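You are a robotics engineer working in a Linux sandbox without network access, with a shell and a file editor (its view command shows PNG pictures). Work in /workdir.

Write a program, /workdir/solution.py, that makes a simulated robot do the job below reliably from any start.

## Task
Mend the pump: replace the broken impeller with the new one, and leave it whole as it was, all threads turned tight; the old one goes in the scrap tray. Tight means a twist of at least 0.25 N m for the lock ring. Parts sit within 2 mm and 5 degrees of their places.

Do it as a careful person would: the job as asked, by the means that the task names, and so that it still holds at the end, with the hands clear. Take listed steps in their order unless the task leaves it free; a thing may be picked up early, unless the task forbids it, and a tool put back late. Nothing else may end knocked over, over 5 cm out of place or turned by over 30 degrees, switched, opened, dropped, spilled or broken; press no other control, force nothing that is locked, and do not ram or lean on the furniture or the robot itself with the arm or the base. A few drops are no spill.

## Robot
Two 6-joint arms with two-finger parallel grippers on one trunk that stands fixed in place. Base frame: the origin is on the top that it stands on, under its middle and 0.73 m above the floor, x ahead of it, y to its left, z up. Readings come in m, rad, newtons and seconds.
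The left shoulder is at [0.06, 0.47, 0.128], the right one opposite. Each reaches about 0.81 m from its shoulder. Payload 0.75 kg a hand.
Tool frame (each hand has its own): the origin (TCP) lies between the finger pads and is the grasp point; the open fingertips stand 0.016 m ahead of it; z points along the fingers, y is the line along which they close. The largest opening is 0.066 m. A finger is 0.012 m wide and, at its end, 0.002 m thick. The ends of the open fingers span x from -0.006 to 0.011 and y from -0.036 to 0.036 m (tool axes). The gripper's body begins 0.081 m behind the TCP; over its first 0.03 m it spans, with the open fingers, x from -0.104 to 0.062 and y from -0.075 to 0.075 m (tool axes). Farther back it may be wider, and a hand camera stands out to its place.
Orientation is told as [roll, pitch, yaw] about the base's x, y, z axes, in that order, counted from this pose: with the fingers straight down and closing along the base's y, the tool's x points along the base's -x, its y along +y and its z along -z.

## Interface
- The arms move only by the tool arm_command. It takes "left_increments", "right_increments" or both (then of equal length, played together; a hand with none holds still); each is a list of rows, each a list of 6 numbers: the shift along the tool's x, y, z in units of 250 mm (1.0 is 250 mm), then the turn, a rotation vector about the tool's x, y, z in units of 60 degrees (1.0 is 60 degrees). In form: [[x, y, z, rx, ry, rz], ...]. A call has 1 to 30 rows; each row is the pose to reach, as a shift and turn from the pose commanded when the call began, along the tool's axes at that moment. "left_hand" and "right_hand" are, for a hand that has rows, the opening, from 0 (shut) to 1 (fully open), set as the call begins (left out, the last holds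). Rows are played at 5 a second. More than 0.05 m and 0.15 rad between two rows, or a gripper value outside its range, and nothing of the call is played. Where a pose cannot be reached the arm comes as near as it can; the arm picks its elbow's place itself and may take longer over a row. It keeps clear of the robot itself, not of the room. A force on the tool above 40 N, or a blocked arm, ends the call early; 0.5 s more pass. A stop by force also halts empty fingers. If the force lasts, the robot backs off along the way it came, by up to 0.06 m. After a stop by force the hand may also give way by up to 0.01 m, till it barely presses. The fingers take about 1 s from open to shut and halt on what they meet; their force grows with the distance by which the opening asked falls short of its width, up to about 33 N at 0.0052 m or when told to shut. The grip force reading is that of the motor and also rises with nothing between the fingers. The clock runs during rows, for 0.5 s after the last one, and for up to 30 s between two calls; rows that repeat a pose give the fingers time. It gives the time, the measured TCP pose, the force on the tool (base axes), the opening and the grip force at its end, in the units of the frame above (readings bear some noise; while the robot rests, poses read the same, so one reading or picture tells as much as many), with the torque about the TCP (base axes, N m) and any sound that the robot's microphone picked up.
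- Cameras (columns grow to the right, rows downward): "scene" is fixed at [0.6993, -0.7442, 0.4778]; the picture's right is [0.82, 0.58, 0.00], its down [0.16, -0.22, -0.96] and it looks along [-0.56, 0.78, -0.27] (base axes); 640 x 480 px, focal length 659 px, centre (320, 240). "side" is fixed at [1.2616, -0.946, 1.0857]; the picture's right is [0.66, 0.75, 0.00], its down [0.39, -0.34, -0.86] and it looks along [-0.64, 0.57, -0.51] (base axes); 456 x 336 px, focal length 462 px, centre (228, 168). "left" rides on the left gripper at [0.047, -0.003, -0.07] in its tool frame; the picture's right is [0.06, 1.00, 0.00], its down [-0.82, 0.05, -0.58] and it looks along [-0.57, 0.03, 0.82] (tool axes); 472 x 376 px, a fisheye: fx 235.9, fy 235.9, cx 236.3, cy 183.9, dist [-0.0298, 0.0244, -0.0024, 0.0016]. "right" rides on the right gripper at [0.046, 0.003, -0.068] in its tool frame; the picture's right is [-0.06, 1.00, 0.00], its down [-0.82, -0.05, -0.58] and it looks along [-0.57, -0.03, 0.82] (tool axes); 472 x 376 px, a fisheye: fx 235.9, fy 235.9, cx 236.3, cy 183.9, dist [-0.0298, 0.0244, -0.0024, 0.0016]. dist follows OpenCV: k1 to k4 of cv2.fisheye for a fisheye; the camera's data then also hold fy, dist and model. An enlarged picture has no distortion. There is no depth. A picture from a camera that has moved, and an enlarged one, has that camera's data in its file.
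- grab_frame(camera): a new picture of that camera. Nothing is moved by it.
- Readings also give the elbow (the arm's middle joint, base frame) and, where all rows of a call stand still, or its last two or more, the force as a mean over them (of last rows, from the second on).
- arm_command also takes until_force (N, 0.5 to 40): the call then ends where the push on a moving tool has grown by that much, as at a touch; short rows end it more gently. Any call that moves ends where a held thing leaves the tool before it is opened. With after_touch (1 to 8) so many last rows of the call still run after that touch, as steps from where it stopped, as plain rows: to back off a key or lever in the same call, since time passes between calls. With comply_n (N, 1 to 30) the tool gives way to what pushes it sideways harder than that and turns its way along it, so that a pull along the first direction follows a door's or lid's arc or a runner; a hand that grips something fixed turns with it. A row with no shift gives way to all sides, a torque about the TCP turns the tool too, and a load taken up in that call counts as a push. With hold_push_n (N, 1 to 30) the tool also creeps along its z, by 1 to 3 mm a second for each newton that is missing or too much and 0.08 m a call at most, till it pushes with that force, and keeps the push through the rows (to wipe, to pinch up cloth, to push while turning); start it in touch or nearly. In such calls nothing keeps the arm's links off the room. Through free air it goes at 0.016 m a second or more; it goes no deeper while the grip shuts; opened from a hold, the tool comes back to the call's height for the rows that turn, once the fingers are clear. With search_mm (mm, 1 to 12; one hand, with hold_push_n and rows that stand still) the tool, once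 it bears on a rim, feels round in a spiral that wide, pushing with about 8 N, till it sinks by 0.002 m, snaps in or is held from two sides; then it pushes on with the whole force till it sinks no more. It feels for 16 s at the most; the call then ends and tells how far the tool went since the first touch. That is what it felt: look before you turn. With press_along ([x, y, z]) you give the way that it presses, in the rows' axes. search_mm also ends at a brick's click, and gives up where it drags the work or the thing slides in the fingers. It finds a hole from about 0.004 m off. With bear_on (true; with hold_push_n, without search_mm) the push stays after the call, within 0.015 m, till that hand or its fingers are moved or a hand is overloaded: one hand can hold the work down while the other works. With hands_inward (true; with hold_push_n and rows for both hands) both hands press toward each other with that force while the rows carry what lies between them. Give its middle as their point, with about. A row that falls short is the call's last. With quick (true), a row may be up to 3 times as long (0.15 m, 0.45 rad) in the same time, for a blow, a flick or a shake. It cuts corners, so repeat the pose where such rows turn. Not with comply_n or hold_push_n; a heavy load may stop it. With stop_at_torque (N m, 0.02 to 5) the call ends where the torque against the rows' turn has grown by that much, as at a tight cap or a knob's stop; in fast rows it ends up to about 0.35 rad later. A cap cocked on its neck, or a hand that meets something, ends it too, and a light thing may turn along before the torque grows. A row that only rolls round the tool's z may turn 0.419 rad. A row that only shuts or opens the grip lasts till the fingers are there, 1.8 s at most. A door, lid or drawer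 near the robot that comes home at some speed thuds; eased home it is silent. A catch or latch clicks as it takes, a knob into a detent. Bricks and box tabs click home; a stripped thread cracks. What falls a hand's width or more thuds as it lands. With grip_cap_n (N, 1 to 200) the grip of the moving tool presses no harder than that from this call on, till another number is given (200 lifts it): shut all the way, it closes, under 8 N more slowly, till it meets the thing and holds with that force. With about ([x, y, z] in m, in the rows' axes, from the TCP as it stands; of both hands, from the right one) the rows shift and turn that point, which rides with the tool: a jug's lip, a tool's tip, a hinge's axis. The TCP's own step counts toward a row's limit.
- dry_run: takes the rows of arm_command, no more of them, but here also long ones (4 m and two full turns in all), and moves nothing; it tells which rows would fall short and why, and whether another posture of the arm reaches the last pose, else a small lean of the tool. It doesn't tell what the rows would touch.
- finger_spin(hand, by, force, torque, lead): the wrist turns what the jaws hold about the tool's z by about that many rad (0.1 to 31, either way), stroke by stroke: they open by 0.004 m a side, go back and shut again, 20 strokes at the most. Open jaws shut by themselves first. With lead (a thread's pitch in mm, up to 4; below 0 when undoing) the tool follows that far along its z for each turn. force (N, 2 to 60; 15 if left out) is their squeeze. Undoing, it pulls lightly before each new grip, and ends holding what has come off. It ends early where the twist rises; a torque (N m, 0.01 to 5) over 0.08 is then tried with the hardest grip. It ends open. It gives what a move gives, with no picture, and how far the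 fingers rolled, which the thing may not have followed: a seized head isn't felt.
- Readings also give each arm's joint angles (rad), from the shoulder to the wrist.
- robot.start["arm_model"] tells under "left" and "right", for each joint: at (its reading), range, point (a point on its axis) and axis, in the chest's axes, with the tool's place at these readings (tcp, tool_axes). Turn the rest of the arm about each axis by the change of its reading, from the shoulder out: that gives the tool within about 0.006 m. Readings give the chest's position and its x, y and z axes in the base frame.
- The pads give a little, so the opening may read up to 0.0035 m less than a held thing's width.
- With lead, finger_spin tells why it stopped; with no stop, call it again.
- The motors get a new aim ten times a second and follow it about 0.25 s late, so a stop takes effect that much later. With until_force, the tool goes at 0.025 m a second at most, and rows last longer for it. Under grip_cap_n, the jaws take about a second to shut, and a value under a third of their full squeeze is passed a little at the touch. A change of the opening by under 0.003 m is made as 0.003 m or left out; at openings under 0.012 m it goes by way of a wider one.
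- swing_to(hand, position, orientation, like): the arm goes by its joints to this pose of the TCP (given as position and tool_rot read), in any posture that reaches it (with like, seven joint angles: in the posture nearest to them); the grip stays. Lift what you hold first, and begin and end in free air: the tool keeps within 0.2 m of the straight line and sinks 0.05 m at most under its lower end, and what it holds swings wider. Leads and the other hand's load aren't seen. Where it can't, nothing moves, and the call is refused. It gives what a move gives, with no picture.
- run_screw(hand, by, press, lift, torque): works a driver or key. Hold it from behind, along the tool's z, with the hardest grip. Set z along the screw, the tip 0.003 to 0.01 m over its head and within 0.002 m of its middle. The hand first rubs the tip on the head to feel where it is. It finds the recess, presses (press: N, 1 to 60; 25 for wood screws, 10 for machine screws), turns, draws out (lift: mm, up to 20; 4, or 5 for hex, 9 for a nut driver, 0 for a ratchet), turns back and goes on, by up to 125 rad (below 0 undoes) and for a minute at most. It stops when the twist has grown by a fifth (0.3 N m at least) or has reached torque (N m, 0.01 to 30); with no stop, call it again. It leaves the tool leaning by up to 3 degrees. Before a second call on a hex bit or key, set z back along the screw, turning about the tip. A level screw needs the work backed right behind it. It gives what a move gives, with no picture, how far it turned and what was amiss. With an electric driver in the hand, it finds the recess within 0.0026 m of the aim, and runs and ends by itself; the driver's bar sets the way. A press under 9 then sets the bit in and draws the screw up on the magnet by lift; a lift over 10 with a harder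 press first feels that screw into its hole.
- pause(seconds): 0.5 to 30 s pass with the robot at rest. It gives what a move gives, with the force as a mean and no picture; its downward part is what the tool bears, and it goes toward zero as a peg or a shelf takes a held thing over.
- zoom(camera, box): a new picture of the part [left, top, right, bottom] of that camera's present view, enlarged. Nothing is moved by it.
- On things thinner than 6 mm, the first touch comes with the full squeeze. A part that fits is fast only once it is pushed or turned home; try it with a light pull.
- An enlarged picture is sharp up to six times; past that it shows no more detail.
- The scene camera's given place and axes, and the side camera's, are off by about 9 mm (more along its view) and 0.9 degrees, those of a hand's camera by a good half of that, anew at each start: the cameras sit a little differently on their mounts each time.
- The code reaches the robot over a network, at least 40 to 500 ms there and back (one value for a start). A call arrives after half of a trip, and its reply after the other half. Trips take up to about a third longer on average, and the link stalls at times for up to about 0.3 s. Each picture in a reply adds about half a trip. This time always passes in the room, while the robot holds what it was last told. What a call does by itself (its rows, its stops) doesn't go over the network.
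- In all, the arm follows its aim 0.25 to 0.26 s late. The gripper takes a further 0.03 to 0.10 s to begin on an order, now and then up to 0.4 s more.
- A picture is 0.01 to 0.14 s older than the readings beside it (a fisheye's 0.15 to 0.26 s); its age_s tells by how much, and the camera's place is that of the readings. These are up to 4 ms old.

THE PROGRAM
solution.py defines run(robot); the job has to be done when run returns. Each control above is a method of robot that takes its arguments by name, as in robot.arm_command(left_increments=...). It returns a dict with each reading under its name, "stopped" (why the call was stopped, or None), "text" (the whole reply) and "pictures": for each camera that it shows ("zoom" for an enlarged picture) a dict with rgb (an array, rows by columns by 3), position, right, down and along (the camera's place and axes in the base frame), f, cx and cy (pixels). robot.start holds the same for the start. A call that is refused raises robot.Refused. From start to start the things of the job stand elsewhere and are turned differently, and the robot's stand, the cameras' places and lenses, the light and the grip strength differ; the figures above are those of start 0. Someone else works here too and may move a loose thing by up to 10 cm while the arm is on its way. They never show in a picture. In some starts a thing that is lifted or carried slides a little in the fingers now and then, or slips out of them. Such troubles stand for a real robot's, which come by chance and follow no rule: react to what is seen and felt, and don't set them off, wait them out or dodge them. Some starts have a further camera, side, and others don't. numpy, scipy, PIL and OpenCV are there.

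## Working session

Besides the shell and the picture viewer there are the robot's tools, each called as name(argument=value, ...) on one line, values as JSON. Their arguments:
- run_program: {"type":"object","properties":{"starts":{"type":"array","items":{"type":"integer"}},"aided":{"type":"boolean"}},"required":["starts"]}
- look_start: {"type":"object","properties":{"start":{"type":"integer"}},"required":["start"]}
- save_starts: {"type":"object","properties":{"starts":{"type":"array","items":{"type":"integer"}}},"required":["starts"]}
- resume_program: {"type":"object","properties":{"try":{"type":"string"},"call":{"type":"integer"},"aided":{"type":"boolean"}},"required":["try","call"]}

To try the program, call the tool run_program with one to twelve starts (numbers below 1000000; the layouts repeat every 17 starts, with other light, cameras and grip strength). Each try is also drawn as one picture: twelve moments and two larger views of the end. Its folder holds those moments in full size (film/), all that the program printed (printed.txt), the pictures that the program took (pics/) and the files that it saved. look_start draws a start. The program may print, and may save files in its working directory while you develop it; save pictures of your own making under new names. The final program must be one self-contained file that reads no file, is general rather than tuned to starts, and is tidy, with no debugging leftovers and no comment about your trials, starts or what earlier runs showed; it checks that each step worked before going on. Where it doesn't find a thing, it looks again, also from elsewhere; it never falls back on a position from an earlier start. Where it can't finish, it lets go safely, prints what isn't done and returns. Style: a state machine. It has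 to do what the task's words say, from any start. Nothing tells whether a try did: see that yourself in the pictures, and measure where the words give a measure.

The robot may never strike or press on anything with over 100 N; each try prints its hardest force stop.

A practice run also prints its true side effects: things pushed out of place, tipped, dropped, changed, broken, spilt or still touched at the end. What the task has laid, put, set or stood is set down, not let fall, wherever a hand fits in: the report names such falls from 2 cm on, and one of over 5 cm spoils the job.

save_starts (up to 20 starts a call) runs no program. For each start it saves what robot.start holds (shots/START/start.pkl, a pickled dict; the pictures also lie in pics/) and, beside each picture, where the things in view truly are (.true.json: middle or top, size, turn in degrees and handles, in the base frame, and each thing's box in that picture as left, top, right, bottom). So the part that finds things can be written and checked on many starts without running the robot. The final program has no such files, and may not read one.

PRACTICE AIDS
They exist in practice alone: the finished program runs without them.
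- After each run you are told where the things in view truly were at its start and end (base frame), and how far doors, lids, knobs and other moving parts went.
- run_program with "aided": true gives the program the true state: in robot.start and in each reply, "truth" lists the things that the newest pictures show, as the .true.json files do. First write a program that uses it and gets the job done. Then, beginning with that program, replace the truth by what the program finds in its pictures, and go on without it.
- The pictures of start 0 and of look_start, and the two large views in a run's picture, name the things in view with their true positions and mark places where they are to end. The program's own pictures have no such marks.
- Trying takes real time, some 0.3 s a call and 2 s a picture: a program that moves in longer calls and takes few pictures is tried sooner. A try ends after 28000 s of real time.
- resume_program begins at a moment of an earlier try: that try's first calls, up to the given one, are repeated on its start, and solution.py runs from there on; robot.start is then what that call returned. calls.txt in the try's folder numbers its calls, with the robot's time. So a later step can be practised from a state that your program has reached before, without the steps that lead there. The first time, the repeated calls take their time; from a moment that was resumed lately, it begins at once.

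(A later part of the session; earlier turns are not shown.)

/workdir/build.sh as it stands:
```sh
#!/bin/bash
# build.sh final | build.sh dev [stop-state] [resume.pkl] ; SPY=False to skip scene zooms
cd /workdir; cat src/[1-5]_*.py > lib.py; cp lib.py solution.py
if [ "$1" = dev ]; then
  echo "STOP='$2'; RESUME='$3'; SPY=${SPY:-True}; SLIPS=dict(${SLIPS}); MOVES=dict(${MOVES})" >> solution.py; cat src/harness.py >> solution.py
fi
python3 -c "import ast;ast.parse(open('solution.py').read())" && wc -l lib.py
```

```bash
cd /workdir && cat src/2_models.py src/3_arm.py
```

```text
# ---------------------------------------------------------------- the things of the job

GREY, CREAM, WHITE, HOLLOW = (100, 93, 84), (205, 184, 152), (240, 230, 205), (105, 94, 77)
BLACK, DARK, SHADE = (50, 47, 41), (40, 36, 31), (50, 42, 30)
COPPER, YELLOW, BROWN = (165, 90, 48), (230, 180, 75), (125, 87, 54)
RED, GREEN, BLUE = (160, 52, 38), (85, 140, 89), (66, 105, 156)

RING_TIGHT, RING_LOOSE, THREAD_PITCH = 67.0, 74.0, 3.0      # heights of the ring's lower edge; rise per turn
PUMP_FOOT, TRAY_FOOT = (55, 75), (80, 65)                   # half lengths of their bases
PINCH = np.array([3.0, 0.0, 12.0])                          # where the pads meet a thing, in the tool frame


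def fingers_model(width):
    solids = []
    for side in (1, -1):
        y = width / 2 - 0.2
        tip = np.array([(-2, y, 16), (8, y, 16), (8, y + 1.6, 16), (-2, y + 1.6, 16)]) * [1, side, 1]
        root = np.array([(-19, y + 5, -28), (17, y + 5, -28), (17, y + 21, -28), (-19, y + 21, -28)]) * [1, side, 1]
        solids += [Block(DARK, tip, root, spacing=2),
                   Block(DARK, root + [0, 0, 0.2], root * [1.6, 1, 1] + [0, 3 * side, -28], traced=False)]
    return solids


def body_model():
    spout = pose((-np.pi / 2, 0, 0), (0, 0, 57.5))
    solids = [box(GREY, (-55, 55), (-75, 75), (0, 6)), box(WHITE, (36.8, 50.1), (-3.3, 43.1), (6, 6.1)),
              box(STEEL, (-26.4, 26.4), (-72.4, -58), (8, 37.5)),
              box(STEEL, (-23, 23), (-58, 18), (8, 36), traced=False), Tube(CREAM, 25.8, 48.4, 75, 20.1),
              Tube(CREAM, 7.1, 22, 57.5, T=spout), Tube(CREAM, 8, 50.5, 55.5, T=spout),
              Tube(HOLLOW, 20.05, 50, 74.7, 19.8, traced=False), Tube(HOLLOW, 20, 48.5, 51, traced=False),
              Tube(SHADE, 9.5, 51, 51.1)]
    for side in (np.array([1, 1]), np.array([-1, -1])):
        solids += [box(CREAM, side * (1.2, 39.9), (-57.5, -55.5), (6, 47.3)),
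                   box(CREAM, side * (1.2, 39.9), (-31.3, -29.3), (6, 47.3)),
                   box(COPPER, side * (2.2, 39.5), (-55.5, -31.3), (8, 46), traced=False),
                   box(YELLOW, side * (5.2, 36.5), (-45.5, -41.3), (46, 46.3))]
    return solids


def tray_model():
    solids = [box(STEEL, (-78, 78), (-63, 63), (0, 4), traced=False)]
    for side in (np.array([1, 1]), np.array([-1, -1])):
        solids += [box(GREY, side * (77, 80), (-65, 65), (0, 35)), box(GREY, (-80, 80), side * (62, 65), (0, 35))]
    return solids


BODY = body_model()
VEILED = BODY + [Tube(GREY, 27, 50, 92, traced=False)]                          # whatever is in the chamber
SHADOW = [Tube(DARK, 19.75, 51, 74.5, 19.7), Tube(DARK, 19.7, 51.1, 51.2)]      # that a part casts in the chamber
PLATE = [Tube(STEEL, 19, 0, 5, traced=False), Tube(STEEL, 24.8, 5, 8), Tube(RED, 24.8, 8, 14, 15.6),
         Tube((110, 42, 31), 15.7, 8, 19.7, 7.6, traced=False), Tube(STEEL, 15.7, 19.7, 20, 7.3),
         Tube(SHADE, 7.5, 8, 19.6, traced=False)]
COVER = [Tube(HOLLOW, 24, 0, 8, traced=False), Tube(CREAM, 12.2, 8, 26.7), Tube(CREAM, 15.2, 26.7, 30),
         Tube(GREEN, 15.2, 30, 42.7), Tube(GREEN, 22, 42.7, 68)]
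RING = [Tube(BLACK, 30, 0.5, 30, 19.8)]
SLID_RING = [Tube(BLACK, 30.5, 0, 35, traced=False), Tube(BLACK, 30.5, 8, 28)]  # somewhere along the cover's neck


class Thing:
    """Something on the bench. Its frame lies at its foot; T is where it was last seen."""

    def __init__(self, name, solids, hull, patch=None, stances=(np.eye(4),)):
        self.name, self.solids, self.T = name, solids, None
        self.hull = hull            # upright cylinders that enclose it: x, y, z of their tops and radius
        self.patch = patch          # colour, size and height of the patch by which it is found
        self.stances = stances      # the ways in which it may stand or lie round that patch

    @property
    def top(self):
        return max(z for _, _, z, _ in self.hull)


class Part(Thing):
    """A thing that is carried, and that has a seat in the pump."""

    def __init__(self, *args, tips, width, opening, seat, entry, seated=None, carried=None, hang=0.0, centre=PINCH[0],
                 perches=(shift(z=4), shift(z=12), shift(z=24)), mark=None):
        super().__init__(*args)
        self.tips, self.centre = tips, centre       # height of the fingertips on it; its axis' x in the tool frame
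        self.width, self.opening = width, opening   # the fingers' reading when they hold it and when they approach
        self.seat, self.entry = seat, entry         # heights of its foot in the pump: home, and just clear
        self.seated, self.carried = seated or self.solids, carried or self.solids
        self.mark = mark or self.seated             # what of it shows its colour in the pump
        self.hang = hang                            # how far it reaches below its foot when it is carried
        self.perches = perches                      # where it may get caught in the pump, as seen from its seat
        self.askew = None                           # in the pump but not home: its pose as seen from its seat
        self.tried = []                             # the arms and grips used since it was last set down

    def in_pump(self):
        """Its pose in the pump's frame."""
        return shift(z=self.seat) @ (np.eye(4) if self.askew is None else self.askew)

    def grip(self, yaw, lean=0.0):
        """A pose of the hand on it, in its own frame."""
        return shift(z=self.tips + 16 - PINCH[2]) @ pitch(lean) @ spin(yaw) @ DOWN @ shift(-self.centre, 0, -PINCH[2])


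def tipped(place, angle, height, count):
    """Poses all round the compass of a thing that is tipped by an angle, with its axis at that height in a place."""
    return [spin(a) @ place @ pitch(angle) @ shift(z=-height) @ spin(-a) for a in np.arange(count) * 2 * np.pi / count]


def impeller(name, colour):
    lying, leaning = tipped(shift(z=19), 1.26, 34, 16), tipped(shift(4, 0, 57.5), 0.54, 31.6, 16)
    lit, dim = [Tube(colour, 6, 45, 63.2)], np.array(colour) * 0.5
    return Part(name, [Tube(BLACK, 9, 0, 27.5), Tube(colour, 18, 27.5, 29), Tube(colour, 5.9, 29, 63.2)],
                [(0, 0, 0, 9), (0, 0, 40, 18), (0, 0, 64, 7)], (colour, (16,), 35), [np.eye(4)] + lying,
                tips=50, width=10.5, opening=32, seat=24, entry=57, perches=[shift(z=25)] + leaning,
                seated=[Tube(dim, 18, 27.5, 29), Tube(dim, 5.8, 29, 45, traced=False)] + lit, mark=lit)


# ---------------------------------------------------------------- arms

JOINTS = [0, 1, 3, 4, 5, 6]                                     # the readings that belong to moving joints
FRICTION = np.array([3.5, 11.0, 6.0, 3.0, 5.0, 4.0]) / 1000     # how far an aim must lead a joint to move it
STILL = np.array([0.8, 0.8, 1.2, 2.0, 2.0, 4.0]) / 1000         # joint errors that are not worth a move
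ROW_UNITS = np.repeat([250, np.pi / 3], 3)
FULL = 66.0                                                     # the largest opening


class Chain:
    """The kinematics of one arm."""

    def __init__(self, start, side):
        model, chest = start['arm_model'][side], np.array(start['chest position'])
        self.zero, self.limits = np.array(model['at'])[JOINTS], np.array(model['range'])[JOINTS]
        self.points = (np.array(model['point'])[JOINTS] + chest) * 1000
        self.axes = unit(np.array(model['axis'])[JOINTS])
        self.tool = pose(Rotation.from_matrix(np.array(model['tool_axes']).T).as_rotvec(),
                         (np.array(model['tcp']) + chest) * 1000)
        self.swing_sign, self.roll_sign = np.sign(self.axes[0, 2]), np.sign(self.axes[5] @ self.tool[:3, 2])

    def links(self, q):
        frames = [np.eye(4)]
        for point, axis, angle in zip(self.points, self.axes, q - self.zero):
            joint = pose(axis * angle)
            joint[:3, 3] = point - joint[:3, :3] @ point
            frames.append(frames[-1] @ joint)
        return np.array(frames)

    def forward(self, q):
        return self.links(q)[-1] @ self.tool

    def inverse(self, goal, q):
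        """The joint angles near q that give this pose, or None."""
        q, weights = np.array(q, float), np.array([1e-3] * 3 + [1] * 3)
        for _ in range(40):
            links = self.links(q)
            T = links[-1] @ self.tool
            miss = np.r_[goal[:3, 3] - T[:3, 3], twist(goal @ inv(T))[3:]] * weights
            if np.abs(miss).max() < 1e-5:
                return q
            axes = np.einsum('nij,nj->ni', links[:6, :3, :3], self.axes)
            points = np.einsum('nij,nj->ni', links[:6, :3, :3], self.points) + links[:6, :3, 3]
            J = (np.c_[np.cross(axes, T[:3, 3] - points), axes] * weights).T
            step = np.linalg.solve(J.T @ J + 1e-6 * np.eye(6), J.T @ miss)
            q += step * min(1.0, 0.4 / np.abs(step).max())
        return None


class Arm:
    """An arm with its gripper and camera. Poses are true ones, as far as its calibration goes."""

    def __init__(self, robot, side, sounds):
        self.robot, self.side, self.chain = robot, side, Chain(robot.start, side)
        self.sounds = sounds                            # all that the robot has heard so far
        self.shoulder = self.chain.points[0, :2]
        self.base, self.bias, self.calibrated = np.eye(4), np.zeros(6), False
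        self.load, self.hold = None, None               # the part in the fingers and its pose in the tool frame
        self.read(robot.start)
        self.lens = robot.start['pictures'][side]
        self.told_mount = inv(self.chain.forward(self.q)) @ camera_pose(self.lens)
        self.mount = self.told_mount
        self.slack = np.c_[0 * FRICTION, FRICTION]      # aim minus angle of a moving joint: its middle and half width
        self.forget_aim()

    @property
    def T(self):
        return self.base @ self.chain.forward(self.q + self.bias)

    def listen(self, reply):
        self.sounds += re.findall(r'\w+', ' '.join(re.findall(r'heard:(.*)', reply['text'])))
        return reply

    def read(self, reply):
        T = pose(Rotation.from_euler('xyz', reply[self.side + '_tool_rot']).as_rotvec(),
                 np.array(reply[self.side + '_position']) * 1000) @ DOWN
        self.q = np.array(reply[self.side + '_joint angles'])[JOINTS]
        self.refine(T)
        self.width = reply[self.side + '_width'] * 1000
        self.push = reply[self.side + '_force'][2]
        self.torque = -np.array(reply[self.side + '_moment']) @ T[:3, 2]    # against a roll about the tool's z

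    def refine(self, reading):
        """Takes the joint angles from a reading of the tool's pose, which is the finer one."""
        q = self.chain.inverse(reading, self.q)
        self.q = self.q if q is None else q

    def forget_aim(self):
        self.aim = self.q.copy()
        self.slack[:, 0] = 0
        self.doubt = np.array([np.diag([(1.5 * f) ** 2, (0.25 * f) ** 2]) for f in FRICTION])

    def azimuth(self, place):
        """The yaw that the hand has there with its wrist unturned."""
        return np.arctan2(place[1] - self.shoulder[1], place[0] - self.shoulder[0])

    def solve(self, goal, margin=0.12):
        """The joint readings that give this pose in the arm's usual posture, or None if it is out of reach."""
        goal = inv(self.base) @ goal
        facing = self.azimuth(apply(goal, (0, 0, -200)))
        roll = wrap(facing - heading(goal)) * self.chain.roll_sign
        q = self.chain.inverse(goal, [facing * self.chain.swing_sign, 0.2, 1.5, 0.0, 1.4, roll])
        if q is None:
            return None
        q -= self.bias
        q[5] = wrap(q[5])
        inside = (q > self.chain.limits[:, 0] + margin) & (q < self.chain.limits[:, 1] - margin)
        return q if inside.all() and q[2] > 0.25 + margin and q[4] > 0.1 + margin else None

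    def line(self, start, goal, fractions):
        """Poses along the straight way between two poses; the wrist rolls the way that its range allows."""
        ends = [self.solve(start, 0.0), self.solve(goal, 0.0)]
        if ends[1] is None:
            raise Trouble(f'a pose is out of reach of the {self.side} arm')
        rolls = [self.chain.roll_sign * (self.q if q is None else q)[5] for q in ends]
        first = start @ spin(-rolls[0])
        way = twist(inv(first) @ goal @ spin(-rolls[1]))
        return [first @ pose(way[3:] * s, way[:3] * s) @ spin(rolls[0] + (rolls[1] - rolls[0]) * s) for s in fractions]

    def play(self, aims, **options):
        """Plays joint aims as rows. Tells whether the call stopped for the torque."""
        while len(aims):
            count = max(1, min(30, int(np.cumprod(np.abs(np.array(aims) - self.aim).max(1) < 2.85).sum())))
            start = inv(self.chain.forward(self.aim))
            rows = [(twist(start @ self.chain.forward(q)) / ROW_UNITS).tolist() for q in aims[:count]]
            reply = self.listen(self.robot.arm_command(**{self.side + '_increments': rows}, **options))
            self.read(reply)
            self.aim, aims = aims[count - 1], aims[count:]
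            if reply['stopped'] and 'measured' in reply['stopped']:
                self.aim = self.q.copy()
            elif reply['stopped'] or 'short by' in reply['text']:
                self.forget_aim()
            if self.load and self.width < self.load.width - 5:
                lost, self.load = self.load, None
                lost.T = None
                raise Trouble(f'the {lost.name} slipped out of the fingers')
            if reply['stopped'] and 'stop_at_torque' in options and 'torque' in reply['stopped']:
                return True
            if reply['stopped'] or 'short by' in reply['text']:
                raise Trouble(f'the {self.side} arm was stopped: {reply["stopped"] or "it fell short"}')
        return False

    def go(self, goal, step=25.0, touching=False):
        """Moves straight to a pose, by so many mm a row at most."""
        a, b = self.line(self.T, goal, (0, 0.01))
        way = 100 * twist(inv(a) @ b)
        length = max(np.linalg.norm(way[:3]) / step, np.linalg.norm(way[3:]) / 0.1)
        count = int(np.ceil(length)) + (3 if length > 1 else 1)
        pace = np.minimum(np.minimum(np.arange(1, count + 1) / 2, np.arange(count, 0, -1) ** 1.5 / 7), 1)
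        self.trace(self.line(self.T, goal, np.cumsum(pace) / pace.sum()), touching)

    def trace(self, poses, touching):
        """Moves through poses, leading each joint by its slack. Moves in free air teach the slack."""
        before = self.q.copy()
        middle, half = self.slack.T
        angles, aim = before.copy(), np.clip(self.aim, before + middle - half, before + middle + half)
        q, sides, run, aims = before + self.bias, np.zeros(6), np.zeros(6), []
        for T in poses:
            q = self.chain.inverse(inv(self.base) @ T, q)
            if q is None:
                raise Trouble(f'a way is out of reach of the {self.side} arm')
            change = q - self.bias - angles
            moves = (np.abs(change) > STILL) | (change * sides > 0)
            run = np.where(moves, np.abs(change) + run * (np.sign(change) == sides), run)
            sides = np.where(moves, np.sign(change), sides)
            if not aims:
                aims.append(np.where(moves, angles + middle + sides * half, aim))
            angles = np.where(moves, q - self.bias, angles)
            aim = np.where(moves, angles + middle + sides * half, aim)
            aims.append(aim)
        self.play(aims + [aim])
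        if not touching:
            self.learn_slack(sides, run, self.q - before)

    def learn_slack(self, sides, run, travelled):
        """One step of a Kalman filter for each joint's slack, which drifts with the posture."""
        drift = 0.03 + np.abs(travelled[:5]).max()
        for j in range(6):
            self.doubt[j] += np.diag([0.008 ** 2, (0.4 * FRICTION[j]) ** 2]) * drift
            if run[j] > 2 * STILL[j]:
                h = np.array([1.0, sides[j]])
                gain = self.doubt[j] @ h / (h @ self.doubt[j] @ h + 0.0022 ** 2)
                self.slack[j] += gain * np.clip(self.aim[j] - self.q[j] - h @ self.slack[j], -0.03, 0.03)
                self.slack[j, 1] = np.clip(self.slack[j, 1], 0.3 * FRICTION[j], 2.2 * FRICTION[j])
                self.doubt[j] -= np.outer(gain, h @ self.doubt[j])

    def miss(self, goal, point=PINCH):
        """How far a point of the tool lies from where it would with the tool at the goal, in base axes."""
        return apply(self.T, point) - apply(goal, point)

    def settle(self, goal, point=PINCH, within=0.8, step=6.0):
        """Moves to a pose and corrects till a point of the tool is that near its place, seen from above."""
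        for k in range(6):
            self.go(goal, step)
            miss = self.miss(goal, point)
            if np.linalg.norm(miss * [1, 1, 0.4]) < within + 0.12 * k:
                return

    def roll(self, angle, step, **options):
        """Rolls the wrist alone, clockwise as seen from behind the hand."""
        count = int(np.ceil(abs(angle) / step))
        return self.play([self.aim + np.eye(6)[5] * self.chain.roll_sign * angle * k / count
                          for k in range(1, count + 1)], **options)

    def set_fingers(self, width):
        self.load = None
        for _ in range(3 if abs(self.width - width) > 1 else 0):
            before = self.width
            self.play([self.aim] * 2, **{self.side + '_hand': width / FULL})
            if abs(self.width - width) < 2.5 or abs(self.width - before) < 0.5:
                return

    def picture_pose(self, picture):
        self.refine(camera_pose(picture) @ inv(self.told_mount))
        return self.T @ self.mount

    def look(self, point, half=120):
        """An enlarged picture of the surroundings of a point."""
        size = np.array(self.lens['rgb'].shape[1::-1])
        pixel = fisheye(self.lens, apply(inv(self.T @ self.mount), point))
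        u, v = np.clip(pixel, half, size - half).astype(int).tolist()
        reply = self.listen(self.robot.zoom(camera=self.side, box=[u - half, v - half, u + half, v + half]))
        picture = reply['pictures']['zoom']
        return View(picture, self.picture_pose(picture))

    def look_wide(self):
        picture = self.listen(self.robot.grab_frame(camera=self.side))['pictures'][self.side]
        return Wide(picture, self.picture_pose(picture), self.solids())

    def solids(self, loaded=True):
        """The fingers and what they hold."""
        load = moved(self.load.carried, self.hold) if loaded and self.load else []
        return moved(fingers_model(self.width) + load, self.T)

    def spheres(self, width, load=None):
        """Balls (x, y, z, radius) in the tool frame that enclose the hand and what it holds."""
        balls = [(0, y, -80, 25) for y in (-55, -28, 0, 28, 55)] + [(0, 0, z, 42) for z in (-120, -160, -200)]
        balls += [(-45, 0, -105, 35), (-80, 0, -105, 35), (45, 0, -85, 28)]
        balls += [(x, side * (width / 2 + y), z, r) for side in (1, -1)
                  for x, y, z, r in ((3, 2, 9, 7), (1, 6, -6, 12), (0, 12, -28, 19), (0, 14, -52, 26))]
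        if load:
            r = max(cylinder[3] for cylinder in load.hull)
            balls += [(*apply(self.hold, (0.6 * r * np.cos(a), 0.6 * r * np.sin(a), 0.3 * r - load.hang)), 0.45 * r)
                      for a in np.arange(6) * np.pi / 3]
        return np.array(balls)

    def align_camera(self):
        """Finds how the camera sits on the hand from where it shows the fingertips. Tells whether that worked."""
        view, fingers = self.look(apply(self.T, (3, 0, 12))), fingers_model(self.width)
        guesses = [shift(*depth * view.T[:3, 2]) @ self.T for depth in range(-30, 31, 4)]
        seen, share = best_fit(fit(view, fingers, T, [], self.T, (9, 9, 9, 0.01, 0.01, 0.01), self.T, WIDE_SEARCH)
                               for T in likeliest(view, fingers, guesses, [], 14))
        if share > 0.88:
            self.mount = inv(seen) @ self.T @ self.mount
        return share > 0.88

    def calibrate(self, sightings):
        """Fits the joints' offsets and the camera's seat so that all sightings (joint readings, pump in the tool
        frame) show one pump standing upright on the bench. Gives its pose and the usual error in mm."""
        def unpack(x):
            return (x[:6], shift(z=16) @ pose(x[6:9], x[9:12]) @ shift(z=-16), shift(*x[12:14]) @ spin(x[14]))

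        def misses(x):
            bias, seat, pump = unpack(x)
            return np.array([twist(inv(pump @ shift(z=80)) @ self.chain.forward(q + bias) @ seat @ seen @ shift(z=80))
                             for q, seen in sightings]) * [1, 1, 1, 80, 80, 80]

        first = self.chain.forward(sightings[0][0]) @ sightings[0][1]
        spread = np.repeat([0.05, 0.05, 0.01, 0.7], 3)
        x = least_squares(lambda x: np.r_[misses(x).ravel() / 0.7, x[:12] / spread],
                          np.r_[np.zeros(12), first[:2, 3], heading(first)], loss='soft_l1', f_scale=2.0,
                          x_scale=np.r_[spread, 10, 10, 0.05]).x
        self.bias, seat, pump = unpack(x)
        self.mount = seat @ self.mount
        return pump, float(np.median(np.linalg.norm(misses(x), axis=1)))
```

```bash
cd /workdir && cat src/harness.py; cat show.sh sum.sh; ls runs/061_start428 runs/061_start424| head -120
```

```text
# ================= dev harness
import pickle, time, traceback, sys
from PIL import Image
np.set_printoptions(suppress=True, precision=1, linewidth=220)
class H:
    t = 0.0; n = 0; truth = {}; job = None; pics = 0; last = None; cpu = 0; stop = None; scene = None; robot = None; saved=0
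_print = print
def P(*a):
    with open('log.txt', 'a') as f: _print(f'[{H.n} {H.t:.0f}s]', *a, file=f)
def print(*a): P('>>>', *a); _print(f'[{H.n} {H.t:.0f}s]', *a)
def fmt(T): return f'{T[:3,3].round(1)} t{np.degrees(tilt(T)):.1f} y{np.degrees(heading(T)):.0f}'
def note(r):
    H.n += 1; H.t = r.get('t', H.t); H.last = r
    for t in r.get('truth') or []:
        if 'centre' in t: H.truth[t['name']] = t
    if r.get('stopped'): P('STOP', r['stopped'][:160])
    for l in r.get('text', '').split('\n'):
        if 'short by' in l or 'sound' in l.lower() or 'heard' in l.lower() or 'microphone' in l.lower(): P('TEXT', l[:200])
    return r
class Wrap:
    def __init__(s, r): s.r = r; s.start = r.start; s.Refused = r.Refused
    def __getattr__(s, k):
        f = getattr(s.r, k); return lambda **kw: note(f(**kw))
def drawn(view, solids, T, others, label):
    im = np.clip(view.rgb, 0, 255).astype(np.uint8).copy()
    p, n, c = outline(view, solids, T, others)
    if len(p) >= 10:
        uv = view.project(p); off, q = find_edges(view, uv, n, c, 2)
        for u, o, qq in zip(uv, off, q): cv2.circle(im, tuple((u * 16).round().astype(int).tolist()), 14, (0, 255, 255) if qq > .5 and abs(o) < 1.3 else (255, 0, 255), -1, cv2.LINE_AA, 4)
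    cv2.putText(im, label, (4, 16), 0, 0.5, (255, 255, 0), 1, cv2.LINE_AA); return im
_measure = measure
def measure(view, solids, prior, others, spread, frame, *a, **k):
    T, share = _measure(view, solids, prior, others, spread, frame, *a, **k)
    f = sys._getframe(1); who = f.f_code.co_name
    while who in ('<genexpr>', 'attempt', 'best_fit'): f = f.f_back; who = f.f_code.co_name
    name = next((t.name for t in H.job.things if any(solids is getattr(t, k, None) for k in ('solids', 'carried', 'seated'))), 'fingers')
    d = twist(inv(frame) @ T @ inv(prior) @ frame); d[3:] = np.degrees(d[3:])
    P(' ', who, name, f'{share:.2f}', 'd', d, fmt(T) if name != 'fingers' else '')
    H.saved += 1
    if share > 0.55 and name != 'fingers':
        uv = np.stack(np.meshgrid(*[np.arange(4, 468, 4.0)] * 2), -1).reshape(-1, 2); t = cast(moved(solids, T) + others, view.T[:3, 3], view.rays(uv))[1]
        own = cast(moved(solids, T), view.T[:3, 3], view.rays(uv)); px = view.rgb[uv[:, 1].astype(int), uv[:, 0].astype(int)]
        for c in {tuple(np.round(x.colour).astype(int).tolist()) for x in solids}:
            m = (np.abs(t - tone(c)).sum(1) < 0.02) & (np.abs(own[1] - t).sum(1) < 0.01)
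            if m.sum() > 5: open('colours.txt', 'a').write(f'{name}|{c}|{np.median(px[m], 0).round().tolist()}\n')
    Image.fromarray(drawn(view, solids, T, others, f'{H.n} {who} {name} {share:.2f}')).save(f'm{H.n:04d}_{H.saved}_{who}.jpg', quality=85)
    return T, share
_measure_leaning = measure_leaning
def measure_leaning(view, solids, prior, others, frame):
    T, share = _measure_leaning(view, solids, prior, others, frame); P('  see_pump pump', f'{share:.2f}', 'leaning', fmt(T)); H.saved += 1
    Image.fromarray(drawn(view, solids, T, others, f'{H.n} leaning {share:.2f}')).save(f'm{H.n:04d}_{H.saved}_leaning.jpg', quality=85)
    return T, share
_has_colour = has_colour
def has_colour(view, solids, T, others):
    uv = np.stack(np.meshgrid(*[np.arange(2.0, n, 5) for n in view.size]), -1).reshape(-1, 2)
    own, behind = (cast(scene, view.T[:3, 3], view.rays(uv))[1][:, 1:] for scene in (moved(solids, T) + others, others))
    telling = np.linalg.norm(own - behind, axis=1) > 0.25
    shown = sample(view.tone, uv[None])[0, :, 1:]
    nearness = ((shown - np.median(shown - own, 0) - (own + behind) / 2) * (own - behind)).sum(1)[telling]
    P('    colour', len(nearness), round(float((nearness > 0).mean()), 2) if len(nearness) else None); return _has_colour(view, solids, T, others)
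def spy(tag, point=None, half=75):
    """Scene zoom with truth."""
    if not H.aided or H.job.pump.T is None: return
    c = H.scene; d = (apply(H.job.pump.T, (0, 0, 90)) if point is None else point) / 1000 - c['position']; z = d @ c['along']
    u = c['cx'] + c['f'] * (d @ c['right']) / z; v = c['cy'] + c['f'] * (d @ c['down']) / z; h = c['f'] * half / 1000 / z
    if not (10 < u < 630 and 10 < v < 470): return
    r = H.robot.zoom(camera='scene', box=[int(max(0, u - h * 4 / 3)), int(max(0, v - h)), int(min(640, u + h * 4 / 3)), int(min(480, v + h))])
    Image.fromarray(r['pictures']['zoom']['rgb']).save(f's{H.n:04d}_{tag}.jpg', quality=85)
    b = H.truth.get('pump body'); o = np.array(b['centre']) * [1000, 1000, 0] if b else np.zeros(3)
    P('   TRUTH', tag, 'body', o[:2], b and b['yaw'], *[f"| {t['name'][:9]} {(np.array(t['centre']) * 1000 - o).round().astype(int)} t{t.get('tilt')}" for t in r['truth'] if 'centre' in t and t['name'] not in ('pump body', 'pump parts board', 'scrap tray')])
def wrap_method(cls, name, before=None, after=None):
    f = getattr(cls, name)
    def g(self, *a, **k):
        if before: before(self, *a, **k)
        out = f(self, *a, **k)
        if after: after(out, self, *a, **k)
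        return out
    setattr(cls, name, g)
def dump(self, tag):
    robots = [a.robot for a in self.arms]; e = self.errors
    for a in self.arms: a.robot = None
    self.errors = None
    pickle.dump(dict(n=H.n, things={t.name: dict(T=t.T, seat=getattr(t, 'seat', None)) for t in self.things}, inside=[p.name for p in self.inside], bare=self.bare,
        arms=[{k: v for k, v in a.__dict__.items() if k not in ('chain', 'robot', 'load')} for a in self.arms], worker=self.worker and self.worker.side, scene={k: v for k, v in H.scene.items() if k != 'rgb'},
        extra={k: v for k, v in self.__dict__.items() if isinstance(v, (bool, int, float))}, start={k: v for k, v in H.start.items() if k != 'pictures'}), open(f'state_{tag}_{H.n}.pkl', 'wb'))
    for a, r in zip(self.arms, robots): a.robot = r
    self.errors = e
class Enough(Exception): pass
def enter(name):
    def f(self):
        H.state = name; P('=====', name, f'cpu {time.process_time():.0f}'); dump(self, name)
        if name == H.stop: raise Enough
        if name in H.pumps and self.pump.T is not None:
            H.pumps.remove(name); a = H.rng.uniform(0, 6.3); d = H.rng.uniform(30, 70); P('INJECT pump move', round(d), round(np.degrees(a)))
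            self.pump.T = shift(d * np.cos(a), d * np.sin(a)) @ self.pump.T
    return f
for _s in UNDONE: wrap_method(Job, _s, enter(_s))
wrap_method(Arm, 'settle', after=lambda o, s, goal, point=PINCH, **k: P('  settled', s.miss(goal, point)))
wrap_method(Arm, 'calibrate', after=lambda o, s, *a: P('  calibrated', s.side, np.degrees(s.bias), f'err {o[1]:.2f}', fmt(o[0]), 'mount', twist(s.mount @ inv(s.told_mount))[:3]))
wrap_method(Job, 'close_on', after=lambda o, s, arm, part: P('  closed', part.name, f'w {arm.width:.1f}', 'hold', twist(inv(shift(*PINCH)) @ arm.hold @ shift(z=part.tips + 4))[:3]))
wrap_method(Job, 'lower', after=lambda o, s, arm, goal, h: P('  lowered', arm.load.name, f'rest {o:.1f}', 'xy', (inv(goal) @ arm.T @ arm.hold)[:2, 3], 'f', H.last.get(arm.side + '_force')))
def gone(o, s, goal, step=25, touching=False):
    if touching and sys._getframe(2).f_code.co_name == 'lower': P('    step miss', s.miss(goal), 'lead', (s.aim - s.q) * 1000, 'f', H.last.get(s.side + '_force'))
wrap_method(Job, 'stir', after=lambda o, s, arm, goal, h, r: P('  stirred', r, f'{h:.1f} -> {o:.1f}', 'xy', (inv(goal) @ arm.T @ arm.hold)[:2, 3], 'f', H.last.get(arm.side + '_force')))
wrap_method(Job, 'release', before=lambda s, arm: setattr(H, 'at', apply(arm.T, PINCH)), after=lambda o, s, arm: spy('released', H.at))
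wrap_method(Job, 'pick', after=lambda o, s, arm, part, grip: spy('picked', apply(arm.T, PINCH + [0, 0, 20])))
wrap_method(Job, 'let_go', before=lambda s: (P(traceback.format_exc(limit=-3)), spy('trouble', half=160)))
wrap_method(Job, 'inspect', after=lambda o, s, part: P('  inspected', part.name, o is not None and (apply(o, (0, 0, part.tips)) - [0, 0, part.tips], round(np.degrees(tilt(o)), 1))))
wrap_method(Job, 'plan', after=lambda o, s, part, *a: P('  plan', part.name, o[1] and (o[1].side, round(o[0], 1), fmt(s.pose_of(part) @ o[2]), fmt(o[3] @ o[2]))))
wrap_method(Job, 'leave_ring', before=lambda s, arm, h: (P('  stroke end', f'tq {arm.torque:.2f}', fmt(arm.T)), spy('stroke')))
wrap_method(Job, 'ring_comes_off', after=lambda o, s, arm: (P('  comes off', o), spy('off')))
wrap_method(Job, 'pull_tight', before=lambda s, arm, idle: P('  snug', f'tq {arm.torque:.2f} idle {idle:.2f}', fmt(arm.T)), after=lambda o, s, arm, idle: P('  tight', f'{o:.2f}', fmt(arm.T)))
wrap_method(Wide, 'patches', after=lambda o, s, *a, **k: P('  patches', a[0], [(*T[:2, 3].astype(int).tolist(), round(np.degrees(heading(T)))) for T in o[:4]]))
wrap_method(Job, 'map_bench', after=lambda o, s, arm: Image.fromarray((s.bare * 255).astype(np.uint8)).save(f'map{H.n}.png'))
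wrap_method(Arm, 'go', before=lambda s, goal, step=25, touching=False: sys._getframe(2).f_code.co_name == 'travel' and s.load and P('    leg', fmt(s.T), '->', fmt(goal)))
wrap_method(Job, 'press_strainer', after=lambda o, s: spy('pressed'))
wrap_method(Job, 'strainer_is_loose', after=lambda o, s: s.sounds and P('  loose', o, 'push', s.worker.push, fmt(s.worker.T)))
_play = Arm.play
def play(self, aims, **k):
    """Injected slips: H.slips maps a state to how many mm of carrying come before the first drop."""
    if H.slips.get(H.state) is not None and self.load and self.load not in H.job.inside and len(aims) > 2:
        path = np.array([self.chain.forward(q)[:3, 3] for q in [self.aim] + list(aims)]); d = H.carried + np.cumsum(np.linalg.norm(np.diff(path, axis=0), axis=1))
        H.carried = d[-1]; cut = int(np.searchsorted(d, H.slips[H.state]))
        if cut < len(aims):
            _play(self, list(aims[:cut + 1]), **k); H.slips[H.state] = None; lost = self.load; H.carried = 0
            P('INJECT slip', lost.name, fmt(self.T @ self.hold)); self.set_fingers(min(FULL, lost.width + 8)); lost.T = None
            raise Trouble(f'the {lost.name} slipped out of the fingers (injected)')
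    return _play(self, aims, **k)
Arm.play = play
def shove(s, arm, part, grip):
    H.carried = 0
    if H.moves.pop(H.state, None) and part not in s.inside: P('INJECT move', part.name); part.T = shift(25, 25) @ part.T
wrap_method(Job, 'pick', before=shove)
_check, _plan = Job.check, Job.plan
def check(self):
    if H.once.pop('reopen', 0): P('INJECT reopen'); return 'reopen'
    return _check(self)
def plan(self, part, *a):
    if part is self.new and H.once.pop('pass_over', 0): P('INJECT pass_over'); return -np.inf, None, None, None
    return _plan(self, part, *a)
Job.check, Job.plan = check, plan
_nearest = Job.nearest_arm
def nearest_arm(self, point):
    return self.arms[1] if MOVES.get('right') and sys._getframe(1).f_code.co_name == 'survey' else _nearest(self, point)
Job.nearest_arm = nearest_arm
def run(robot):
    global RESUME
    rng = np.random.default_rng(int(abs(robot.start['left_force'][0] * 1000 + robot.start['right_force'][1] * 77 + robot.start['t'])))
    H.slips = {k: rng.uniform(*v) for k, v in SLIPS.items()}; H.moves = dict(MOVES); H.rng = rng; H.pumps = list(rng.choice(['open_top', 'remove_plate', 'scrap_old', 'fit_new', 'fit_plate', 'fit_top', 'tighten'], H.moves.pop('pump', 0), replace=False)); H.once = {k: rng.uniform() < H.moves.pop(k, 0) for k in ('reopen', 'pass_over')}; P('inject', H.pumps, H.once); H.carried = 0; H.state = None; P('slips', H.slips)
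    H.aided = bool(robot.start.get('truth')) and SPY; H.robot = w = Wrap(robot); H.stop = STOP
    if '*' in RESUME:
        import glob
        q = np.array([robot.start[s + '_joint angles'] for s in ('left', 'right')])[:, JOINTS]
        RESUME = min(glob.glob(RESUME), key=lambda f: np.abs(np.array([a['q'] for a in pickle.load(open(f, 'rb'))['arms']]) - q).sum()); P('resume', RESUME)
    if RESUME:
        D = pickle.load(open(RESUME, 'rb')); H.n = D['n']; H.scene = D['scene']; H.aided = SPY; H.start = D['start']
        r = robot.pause(seconds=0.5); H.n += 1
        w.start = {**D['start'], 'pictures': {a['side']: a['lens'] for a in D['arms']}}
        H.job = job = Job(w)
        for a, d in zip(job.arms, D['arms']): a.__dict__.update(d); a.read(r); a.sounds = job.sounds
        if MOVES.get('pop'): job.sounds.append('pop')
        job.worker = next((a for a in job.arms if a.side == D['worker']), None); job.bare = D['bare']; job.__dict__.update(D['extra'])
        by = {t.name: t for t in job.things}
        for n, d in D['things'].items():
            if d['seat'] is not None and n == 'lock ring': by[n].seat = d['seat']
        job.assemble([by[n] for n in D['inside']])
        for n, d in D['things'].items(): by[n].T = d['T']
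        if MOVES.get('quick'): _s = job.search; job.search = lambda t, near: t is not job.cover and _s(t, near)
        first = RESUME.split('state_')[1].rsplit('_', 1)[0]; job.prepare = lambda: first
    else:
        H.scene = robot.start['pictures']['scene']; H.start = robot.start; H.job = job = Job(w)
    try: job.run()
    except Enough: pass
    print('end', f'cpu {time.process_time():.0f}')
#!/bin/bash
# show.sh rundir fromcall tocall : compact log
awk -v a=$2 -v b=$3 '{ if (match($0,/^\[[0-9]+/)) n=substr($0,2,RLENGTH-1)+0; if (n>=a && n<=b) print }' runs/$1/log.txt | grep -v '^  File\|^    \|^Traceback\|^<run_path' | sed 's/| pump leaf[^|]*//; s/| brush[^|]*//; s/np.float64//g; s/  */ /g' | cut -c1-${4:-200}
#!/bin/bash
# sum.sh prefix : troubles and stops of a batch
for d in runs/$1_start*; do echo "## $d $(grep '  tight' $d/log.txt | tail -1 | cut -c1-30)"; grep ">>>\|STOP\|INJECT\|TRUTH trouble\|TEXT" $d/log.txt | grep -v "torque grew\|end cpu" | sed 's/| pump leaf.*//; s/np.float64//g; s/  */ /g' | cut -c1-${2:-260} | head -${3:-14}; done
runs/061_start424:
calls.txt
colours.txt
film
film.png
log.txt
m0010_1_leaning.jpg
m0010_2_leaning.jpg
m0010_3_leaning.jpg
m0010_4_leaning.jpg
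m0012_5_leaning.jpg
m0014_6_leaning.jpg
m0016_7_leaning.jpg
m0018_8_leaning.jpg
m0020_9_leaning.jpg
m0022_10_leaning.jpg
m0024_11_leaning.jpg
m0036_12_see_pump.jpg
m0036_13_see_inside.jpg
m0036_14_see_inside.jpg
m0038_15_see_pump.jpg
m0040_16_see_pump.jpg
m0047_17_see_pump.jpg
m0057_18_see_pump.jpg
m0071_19_see_pump.jpg
m0088_20_see_pump.jpg
m0102_21_see_pump.jpg
m0112_22_ring_comes_off.jpg
m0112_23_ring_comes_off.jpg
m0116_24_see_load.jpg
m0122_25_see_pump.jpg
m0122_26_see_pump.jpg
m0124_27_see_pump.jpg
m0124_28_see_pump.jpg
m0124_29_see_inside.jpg
m0124_30_see_inside.jpg
m0124_31_see_inside.jpg
m0124_32_see_inside.jpg
m0124_33_see_inside.jpg
m0129_34_identify.jpg
m0134_35_identify.jpg
m0139_36_identify.jpg
m0145_37_leaning.jpg
m0147_38_leaning.jpg
m0149_39_leaning.jpg
m0151_40_leaning.jpg
m0154_41_leaning.jpg
m0156_42_leaning.jpg
m0158_43_leaning.jpg
m0163_44_identify.jpg
m0169_45_identify.jpg
m0175_46_identify.jpg
m0184_47_identify.jpg
m0189_48_see_pump.jpg
m0189_49_see_pump.jpg
m0191_50_see_pump.jpg
m0191_51_see_pump.jpg
m0198_52_identify.jpg
m0198_53_identify.jpg
m0198_54_identify.jpg
m0198_55_identify.jpg
m0200_56_see_pump.jpg
m0200_57_see_pump.jpg
m0202_58_see_pump.jpg
m0202_59_see_pump.jpg
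m0209_60_identify.jpg
m0209_61_identify.jpg
m0209_62_identify.jpg
m0209_63_identify.jpg
m0211_64_see_pump.jpg
m0211_65_see_pump.jpg
m0213_66_see_pump.jpg
m0213_67_see_pump.jpg
m0213_68_see_inside.jpg
m0213_69_see_inside.jpg
m0213_70_see_inside.jpg
m0213_71_see_inside.jpg
m0213_72_see_inside.jpg
m0218_73_identify.jpg
m0223_74_identify.jpg
m0228_75_identify.jpg
m0237_76_identify.jpg
m0243_77_identify.jpg
m0249_78_identify.jpg
m0258_79_identify.jpg
m0263_80_see_pump.jpg
m0263_81_see_pump.jpg
m0265_82_see_pump.jpg
m0265_83_see_pump.jpg
m0273_84_identify.jpg
m0273_85_identify.jpg
m0273_86_identify.jpg
m0273_87_identify.jpg
m0275_88_see_pump.jpg
m0275_89_see_pump.jpg
m0277_90_see_pump.jpg
m0277_91_see_pump.jpg
m0277_92_see_inside.jpg
m0277_93_see_inside.jpg
m0277_94_see_inside.jpg
m0277_95_see_inside.jpg
m0277_96_see_inside.jpg
m0282_97_identify.jpg
m0287_98_identify.jpg
m0292_99_identify.jpg
m0301_100_identify.jpg
m0307_101_identify.jpg
m0313_102_identify.jpg
m0322_103_identify.jpg
map34.png
pics
printed.txt
s0050_stroke.jpg
s0064_stroke.jpg
s0081_stroke.jpg
s0095_stroke.jpg
s0113_off.jpg
s0119_trouble.jpg
s0185_trouble.jpg
s0259_trouble.jpg
```

```bash
cd /workdir && cp -r src /tmp/src_063 && ls runs/061_start4{23,24,25,26,32,34}/state_open_top_* && MOVES="quick=1" ./build.sh dev '' '/workdir/runs/061_start*/state_open_top_1[12]?.pkl'
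```

```text
runs/061_start423/state_open_top_124.pkl
runs/061_start423/state_open_top_189.pkl
runs/061_start423/state_open_top_244.pkl
runs/061_start423/state_open_top_296.pkl
runs/061_start423/state_open_top_34.pkl
runs/061_start423/state_open_top_348.pkl
runs/061_start423/state_open_top_400.pkl
runs/061_start424/state_open_top_120.pkl
runs/061_start424/state_open_top_186.pkl
runs/061_start424/state_open_top_198.pkl
runs/061_start424/state_open_top_209.pkl
runs/061_start424/state_open_top_260.pkl
runs/061_start424/state_open_top_273.pkl
runs/061_start424/state_open_top_34.pkl
runs/061_start425/state_open_top_118.pkl
runs/061_start425/state_open_top_181.pkl
runs/061_start425/state_open_top_228.pkl
runs/061_start425/state_open_top_275.pkl
runs/061_start425/state_open_top_323.pkl
runs/061_start425/state_open_top_34.pkl
runs/061_start425/state_open_top_370.pkl
runs/061_start426/state_open_top_122.pkl
runs/061_start426/state_open_top_191.pkl
runs/061_start426/state_open_top_248.pkl
runs/061_start426/state_open_top_305.pkl
runs/061_start426/state_open_top_34.pkl
runs/061_start426/state_open_top_362.pkl
runs/061_start426/state_open_top_418.pkl
runs/061_start432/state_open_top_122.pkl
runs/061_start432/state_open_top_185.pkl
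runs/061_start432/state_open_top_235.pkl
runs/061_start432/state_open_top_285.pkl
runs/061_start432/state_open_top_336.pkl
runs/061_start432/state_open_top_34.pkl
runs/061_start432/state_open_top_387.pkl
runs/061_start434/state_open_top_128.pkl
runs/061_start434/state_open_top_196.pkl
runs/061_start434/state_open_top_208.pkl
runs/061_start434/state_open_top_262.pkl
runs/061_start434/state_open_top_317.pkl
runs/061_start434/state_open_top_34.pkl
runs/061_start434/state_open_top_372.pkl
1710 lib.py
```

resume_program(try="061_start424", call=120, aided=true)

```text
start 424: the program ran to its end; ended at 811 s after 329 calls; force stops 0; side effects: none; picture: runs/063_start424/film.png
truly, at the start (base frame, m): new impeller middle [0.0, -0.201, 0.041], turned 146.0 degrees; pump cover middle [0.135, 0.05, 0.105], turned 90.0 degrees; slip ring middle [0.135, 0.05, 0.09], turned 90.0 degrees; lock ring middle [0.135, 0.05, 0.082], turned 90.0 degrees; inlet strainer middle [0.135, 0.05, 0.133], turned 90.0 degrees; scrap tray top [0.135, 0.265, 0.004], turned 108.0 degrees; scrap tray middle [0.135, 0.265, 0.018], turned 108.0 degrees; pump body middle [0.135, 0.05, 0.038], turned 90.0 degrees
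truly, at the end (base frame, m): new impeller middle [0.135, 0.05, 0.056], turned 146.0 degrees; wear plate middle [0.135, 0.05, 0.08], turned 90.0 degrees; sealing ring middle [0.135, 0.05, 0.081], turned 89.0 degrees; pump cover middle [0.135, 0.049, 0.105], turned 95.0 degrees; slip ring middle [0.135, 0.049, 0.09], turned 90.0 degrees; lock ring middle [0.135, 0.05, 0.082], turned 96.0 degrees; inlet strainer middle [0.135, 0.049, 0.133], turned 95.0 degrees; broken impeller middle [0.133, 0.273, 0.036], turned 91.0 degrees; scrap tray top [0.135, 0.265, 0.004], turned 108.0 degrees; scrap tray middle [0.135, 0.265, 0.018], turned 108.0 degrees; pump parts board middle [0.012, -0.229, 0.019], turned 92.0 degrees
[449 811s] The pump is mended.
[449 811s] end cpu 63
```

resume_program(try="061_start423", call=124, aided=true)

```text
start 423: the program ran to its end; ended at 925 s after 339 calls; force stops 0; side effects: none; picture: runs/064_start423/film.png
truly, at the start (base frame, m): new impeller middle [0.042, -0.093, 0.041], turned 92.0 degrees; pump cover middle [0.135, 0.05, 0.105], turned 90.0 degrees; lock ring middle [0.135, 0.05, 0.082], turned 90.0 degrees; inlet strainer middle [0.135, 0.05, 0.133], turned 90.0 degrees; scrap tray top [0.024, 0.259, 0.004], turned 105.0 degrees; scrap tray middle [0.024, 0.259, 0.018], turned 105.0 degrees
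truly, at the end (base frame, m): new impeller middle [0.135, 0.049, 0.056], turned 92.0 degrees; wear plate middle [0.135, 0.049, 0.08], turned 90.0 degrees; sealing ring middle [0.135, 0.05, 0.081], turned 89.0 degrees; pump cover middle [0.135, 0.049, 0.105], turned -41.0 degrees; slip ring middle [0.135, 0.049, 0.09], turned -80.0 degrees; lock ring middle [0.135, 0.05, 0.082], turned -108.0 degrees; inlet strainer middle [0.135, 0.049, 0.133], turned -41.0 degrees; broken impeller middle [0.027, 0.26, 0.036], turned 91.0 degrees; scrap tray top [0.024, 0.259, 0.004], turned 105.0 degrees; scrap tray middle [0.024, 0.259, 0.018], turned 105.0 degrees; pump parts board middle [0.014, -0.213, 0.019], turned 92.0 degrees
[463 925s] The pump is mended.
[463 925s] end cpu 55
```

resume_program(try="061_start425", call=118, aided=true)

```text
start 425: the program ran to its end; ended at 807 s after 316 calls; force stops 0; side effects: none; picture: runs/065_start425/film.png
truly, at the start (base frame, m): new impeller middle [0.167, -0.095, 0.041], turned 113.0 degrees; pump cover middle [0.185, 0.05, 0.105], turned 90.0 degrees; slip ring middle [0.185, 0.05, 0.09], turned 90.0 degrees; lock ring middle [0.185, 0.05, 0.082], turned 90.0 degrees; inlet strainer middle [0.185, 0.05, 0.133], turned 90.0 degrees; scrap tray top [0.151, 0.262, 0.004], turned 66.0 degrees; scrap tray middle [0.151, 0.262, 0.018], turned 66.0 degrees; pump body middle [0.185, 0.05, 0.038], turned 90.0 degrees; pump parts board middle [0.13, -0.212, 0.019], turned 95.0 degrees
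truly, at the end (base frame, m): new impeller middle [0.185, 0.05, 0.056], turned 112.0 degrees; wear plate middle [0.185, 0.05, 0.08], turned -99.0 degrees; sealing ring middle [0.184, 0.049, 0.081], turned -105.0 degrees; pump cover middle [0.184, 0.05, 0.105], turned -136.0 degrees; slip ring middle [0.184, 0.05, 0.091], turned 173.0 degrees; lock ring middle [0.185, 0.049, 0.082], turned -22.0 degrees; inlet strainer middle [0.184, 0.05, 0.133], turned -143.0 degrees; broken impeller middle [0.148, 0.267, 0.036], turned 90.0 degrees; scrap tray top [0.151, 0.262, 0.004], turned 66.0 degrees; scrap tray middle [0.151, 0.262, 0.018], turned 66.0 degrees; pump parts board middle [0.13, -0.212, 0.019], turned 95.0 degrees
[397 736s] tighten: the lock ring took only 0.26 N m
[434 807s] The pump is mended.
[434 807s] end cpu 78
```

resume_program(try="061_start426", call=122, aided=true)

```text
start 426: the program ran to its end; ended at 1011 s after 358 calls; force stops 0; side effects: none; picture: runs/066_start426/film.png
truly, at the start (base frame, m): new impeller middle [0.213, -0.203, 0.041], turned -171.0 degrees; pump cover middle [0.185, 0.0, 0.105], turned 90.0 degrees; slip ring middle [0.185, 0.0, 0.09], turned 90.0 degrees; lock ring middle [0.185, 0.0, 0.082], turned 90.0 degrees; inlet strainer middle [0.185, 0.0, 0.133], turned 90.0 degrees; scrap tray top [0.175, 0.294, 0.004], turned 90.0 degrees; pump body middle [0.185, 0.0, 0.038], turned 90.0 degrees; scrap tray middle [0.175, 0.294, 0.018], turned 90.0 degrees
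truly, at the end (base frame, m): new impeller middle [0.185, -0.001, 0.056], turned -173.0 degrees; pump cover middle [0.185, -0.001, 0.105], turned 4.0 degrees; slip ring middle [0.185, -0.001, 0.09], turned -9.0 degrees; lock ring middle [0.185, -0.001, 0.082], turned -9.0 degrees; inlet strainer middle [0.185, -0.001, 0.133], turned 4.0 degrees; broken impeller middle [0.172, 0.296, 0.036], turned 90.0 degrees; scrap tray top [0.175, 0.293, 0.004], turned 90.0 degrees; scrap tray middle [0.175, 0.293, 0.018], turned 90.0 degrees; pump parts board middle [0.078, -0.234, 0.019], turned 92.0 degrees
[480 1011s] The pump is mended.
[480 1011s] end cpu 72
```

resume_program(try="061_start432", call=122, aided=true)

```text
start 432: the program ran to its end; ended at 839 s after 331 calls; force stops 0; side effects: none; picture: runs/067_start432/film.png
truly, at the start (base frame, m): new impeller middle [0.167, -0.229, 0.041], turned -178.0 degrees; pump cover middle [0.185, 0.05, 0.105], turned 90.0 degrees; slip ring middle [0.185, 0.05, 0.09], turned 90.0 degrees; lock ring middle [0.185, 0.05, 0.082], turned 90.0 degrees; inlet strainer middle [0.185, 0.05, 0.133], turned 90.0 degrees; scrap tray top [0.071, 0.242, 0.004], turned 76.0 degrees; pump body middle [0.185, 0.05, 0.038], turned 90.0 degrees; scrap tray middle [0.071, 0.242, 0.018], turned 76.0 degrees; pump parts board middle [0.076, -0.223, 0.019], turned 95.0 degrees
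truly, at the end (base frame, m): new impeller middle [0.185, 0.051, 0.056], turned -179.0 degrees; wear plate middle [0.185, 0.05, 0.08], turned 95.0 degrees; sealing ring middle [0.185, 0.049, 0.081], turned 95.0 degrees; pump cover middle [0.185, 0.05, 0.105], turned 14.0 degrees; slip ring middle [0.184, 0.05, 0.09], turned -1.0 degrees; lock ring middle [0.185, 0.05, 0.082], turned -20.0 degrees; inlet strainer middle [0.185, 0.05, 0.133], turned 14.0 degrees; broken impeller middle [0.07, 0.244, 0.036], turned 91.0 degrees; scrap tray top [0.071, 0.242, 0.004], turned 76.0 degrees; scrap tray middle [0.071, 0.242, 0.018], turned 76.0 degrees; pump parts board middle [0.076, -0.223, 0.019], turned 95.0 degrees; pump body middle [0.185, 0.05, 0.038], turned 90.0 degrees
[453 839s] The pump is mended.
[453 839s] end cpu 55
```

resume_program(try="061_start434", call=128, aided=true)

```text
start 434: the program ran to its end; ended at 944 s after 359 calls; force stops 0; side effects: none; picture: runs/068_start434/film.png
truly, at the start (base frame, m): new impeller middle [0.21, -0.165, 0.041], turned -73.0 degrees; pump cover middle [0.185, 0.05, 0.105], turned 90.0 degrees; lock ring middle [0.185, 0.05, 0.082], turned 90.0 degrees; inlet strainer middle [0.185, 0.05, 0.133], turned 90.0 degrees; scrap tray top [0.089, 0.238, 0.004], turned 85.0 degrees; scrap tray middle [0.089, 0.238, 0.018], turned 85.0 degrees; pump body middle [0.185, 0.05, 0.038], turned 90.0 degrees
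truly, at the end (base frame, m): new impeller middle [0.185, 0.05, 0.056], turned -72.0 degrees; wear plate middle [0.185, 0.05, 0.08], turned 93.0 degrees; sealing ring middle [0.185, 0.049, 0.081], turned 92.0 degrees; pump cover middle [0.185, 0.049, 0.105], turned -54.0 degrees; slip ring middle [0.185, 0.049, 0.09], turned -69.0 degrees; lock ring middle [0.185, 0.05, 0.082], turned -75.0 degrees; inlet strainer middle [0.185, 0.049, 0.133], turned -54.0 degrees; broken impeller middle [0.089, 0.243, 0.036], turned 91.0 degrees; scrap tray top [0.089, 0.238, 0.004], turned 85.0 degrees; scrap tray middle [0.089, 0.238, 0.018], turned 85.0 degrees; pump parts board middle [0.074, -0.201, 0.019], turned 91.0 degrees; pump body middle [0.185, 0.05, 0.038], turned 90.0 degrees
[303 584s] fit_plate: the wear plate slipped out of the fingers
[487 944s] The pump is mended.
[487 944s] end cpu 71
```

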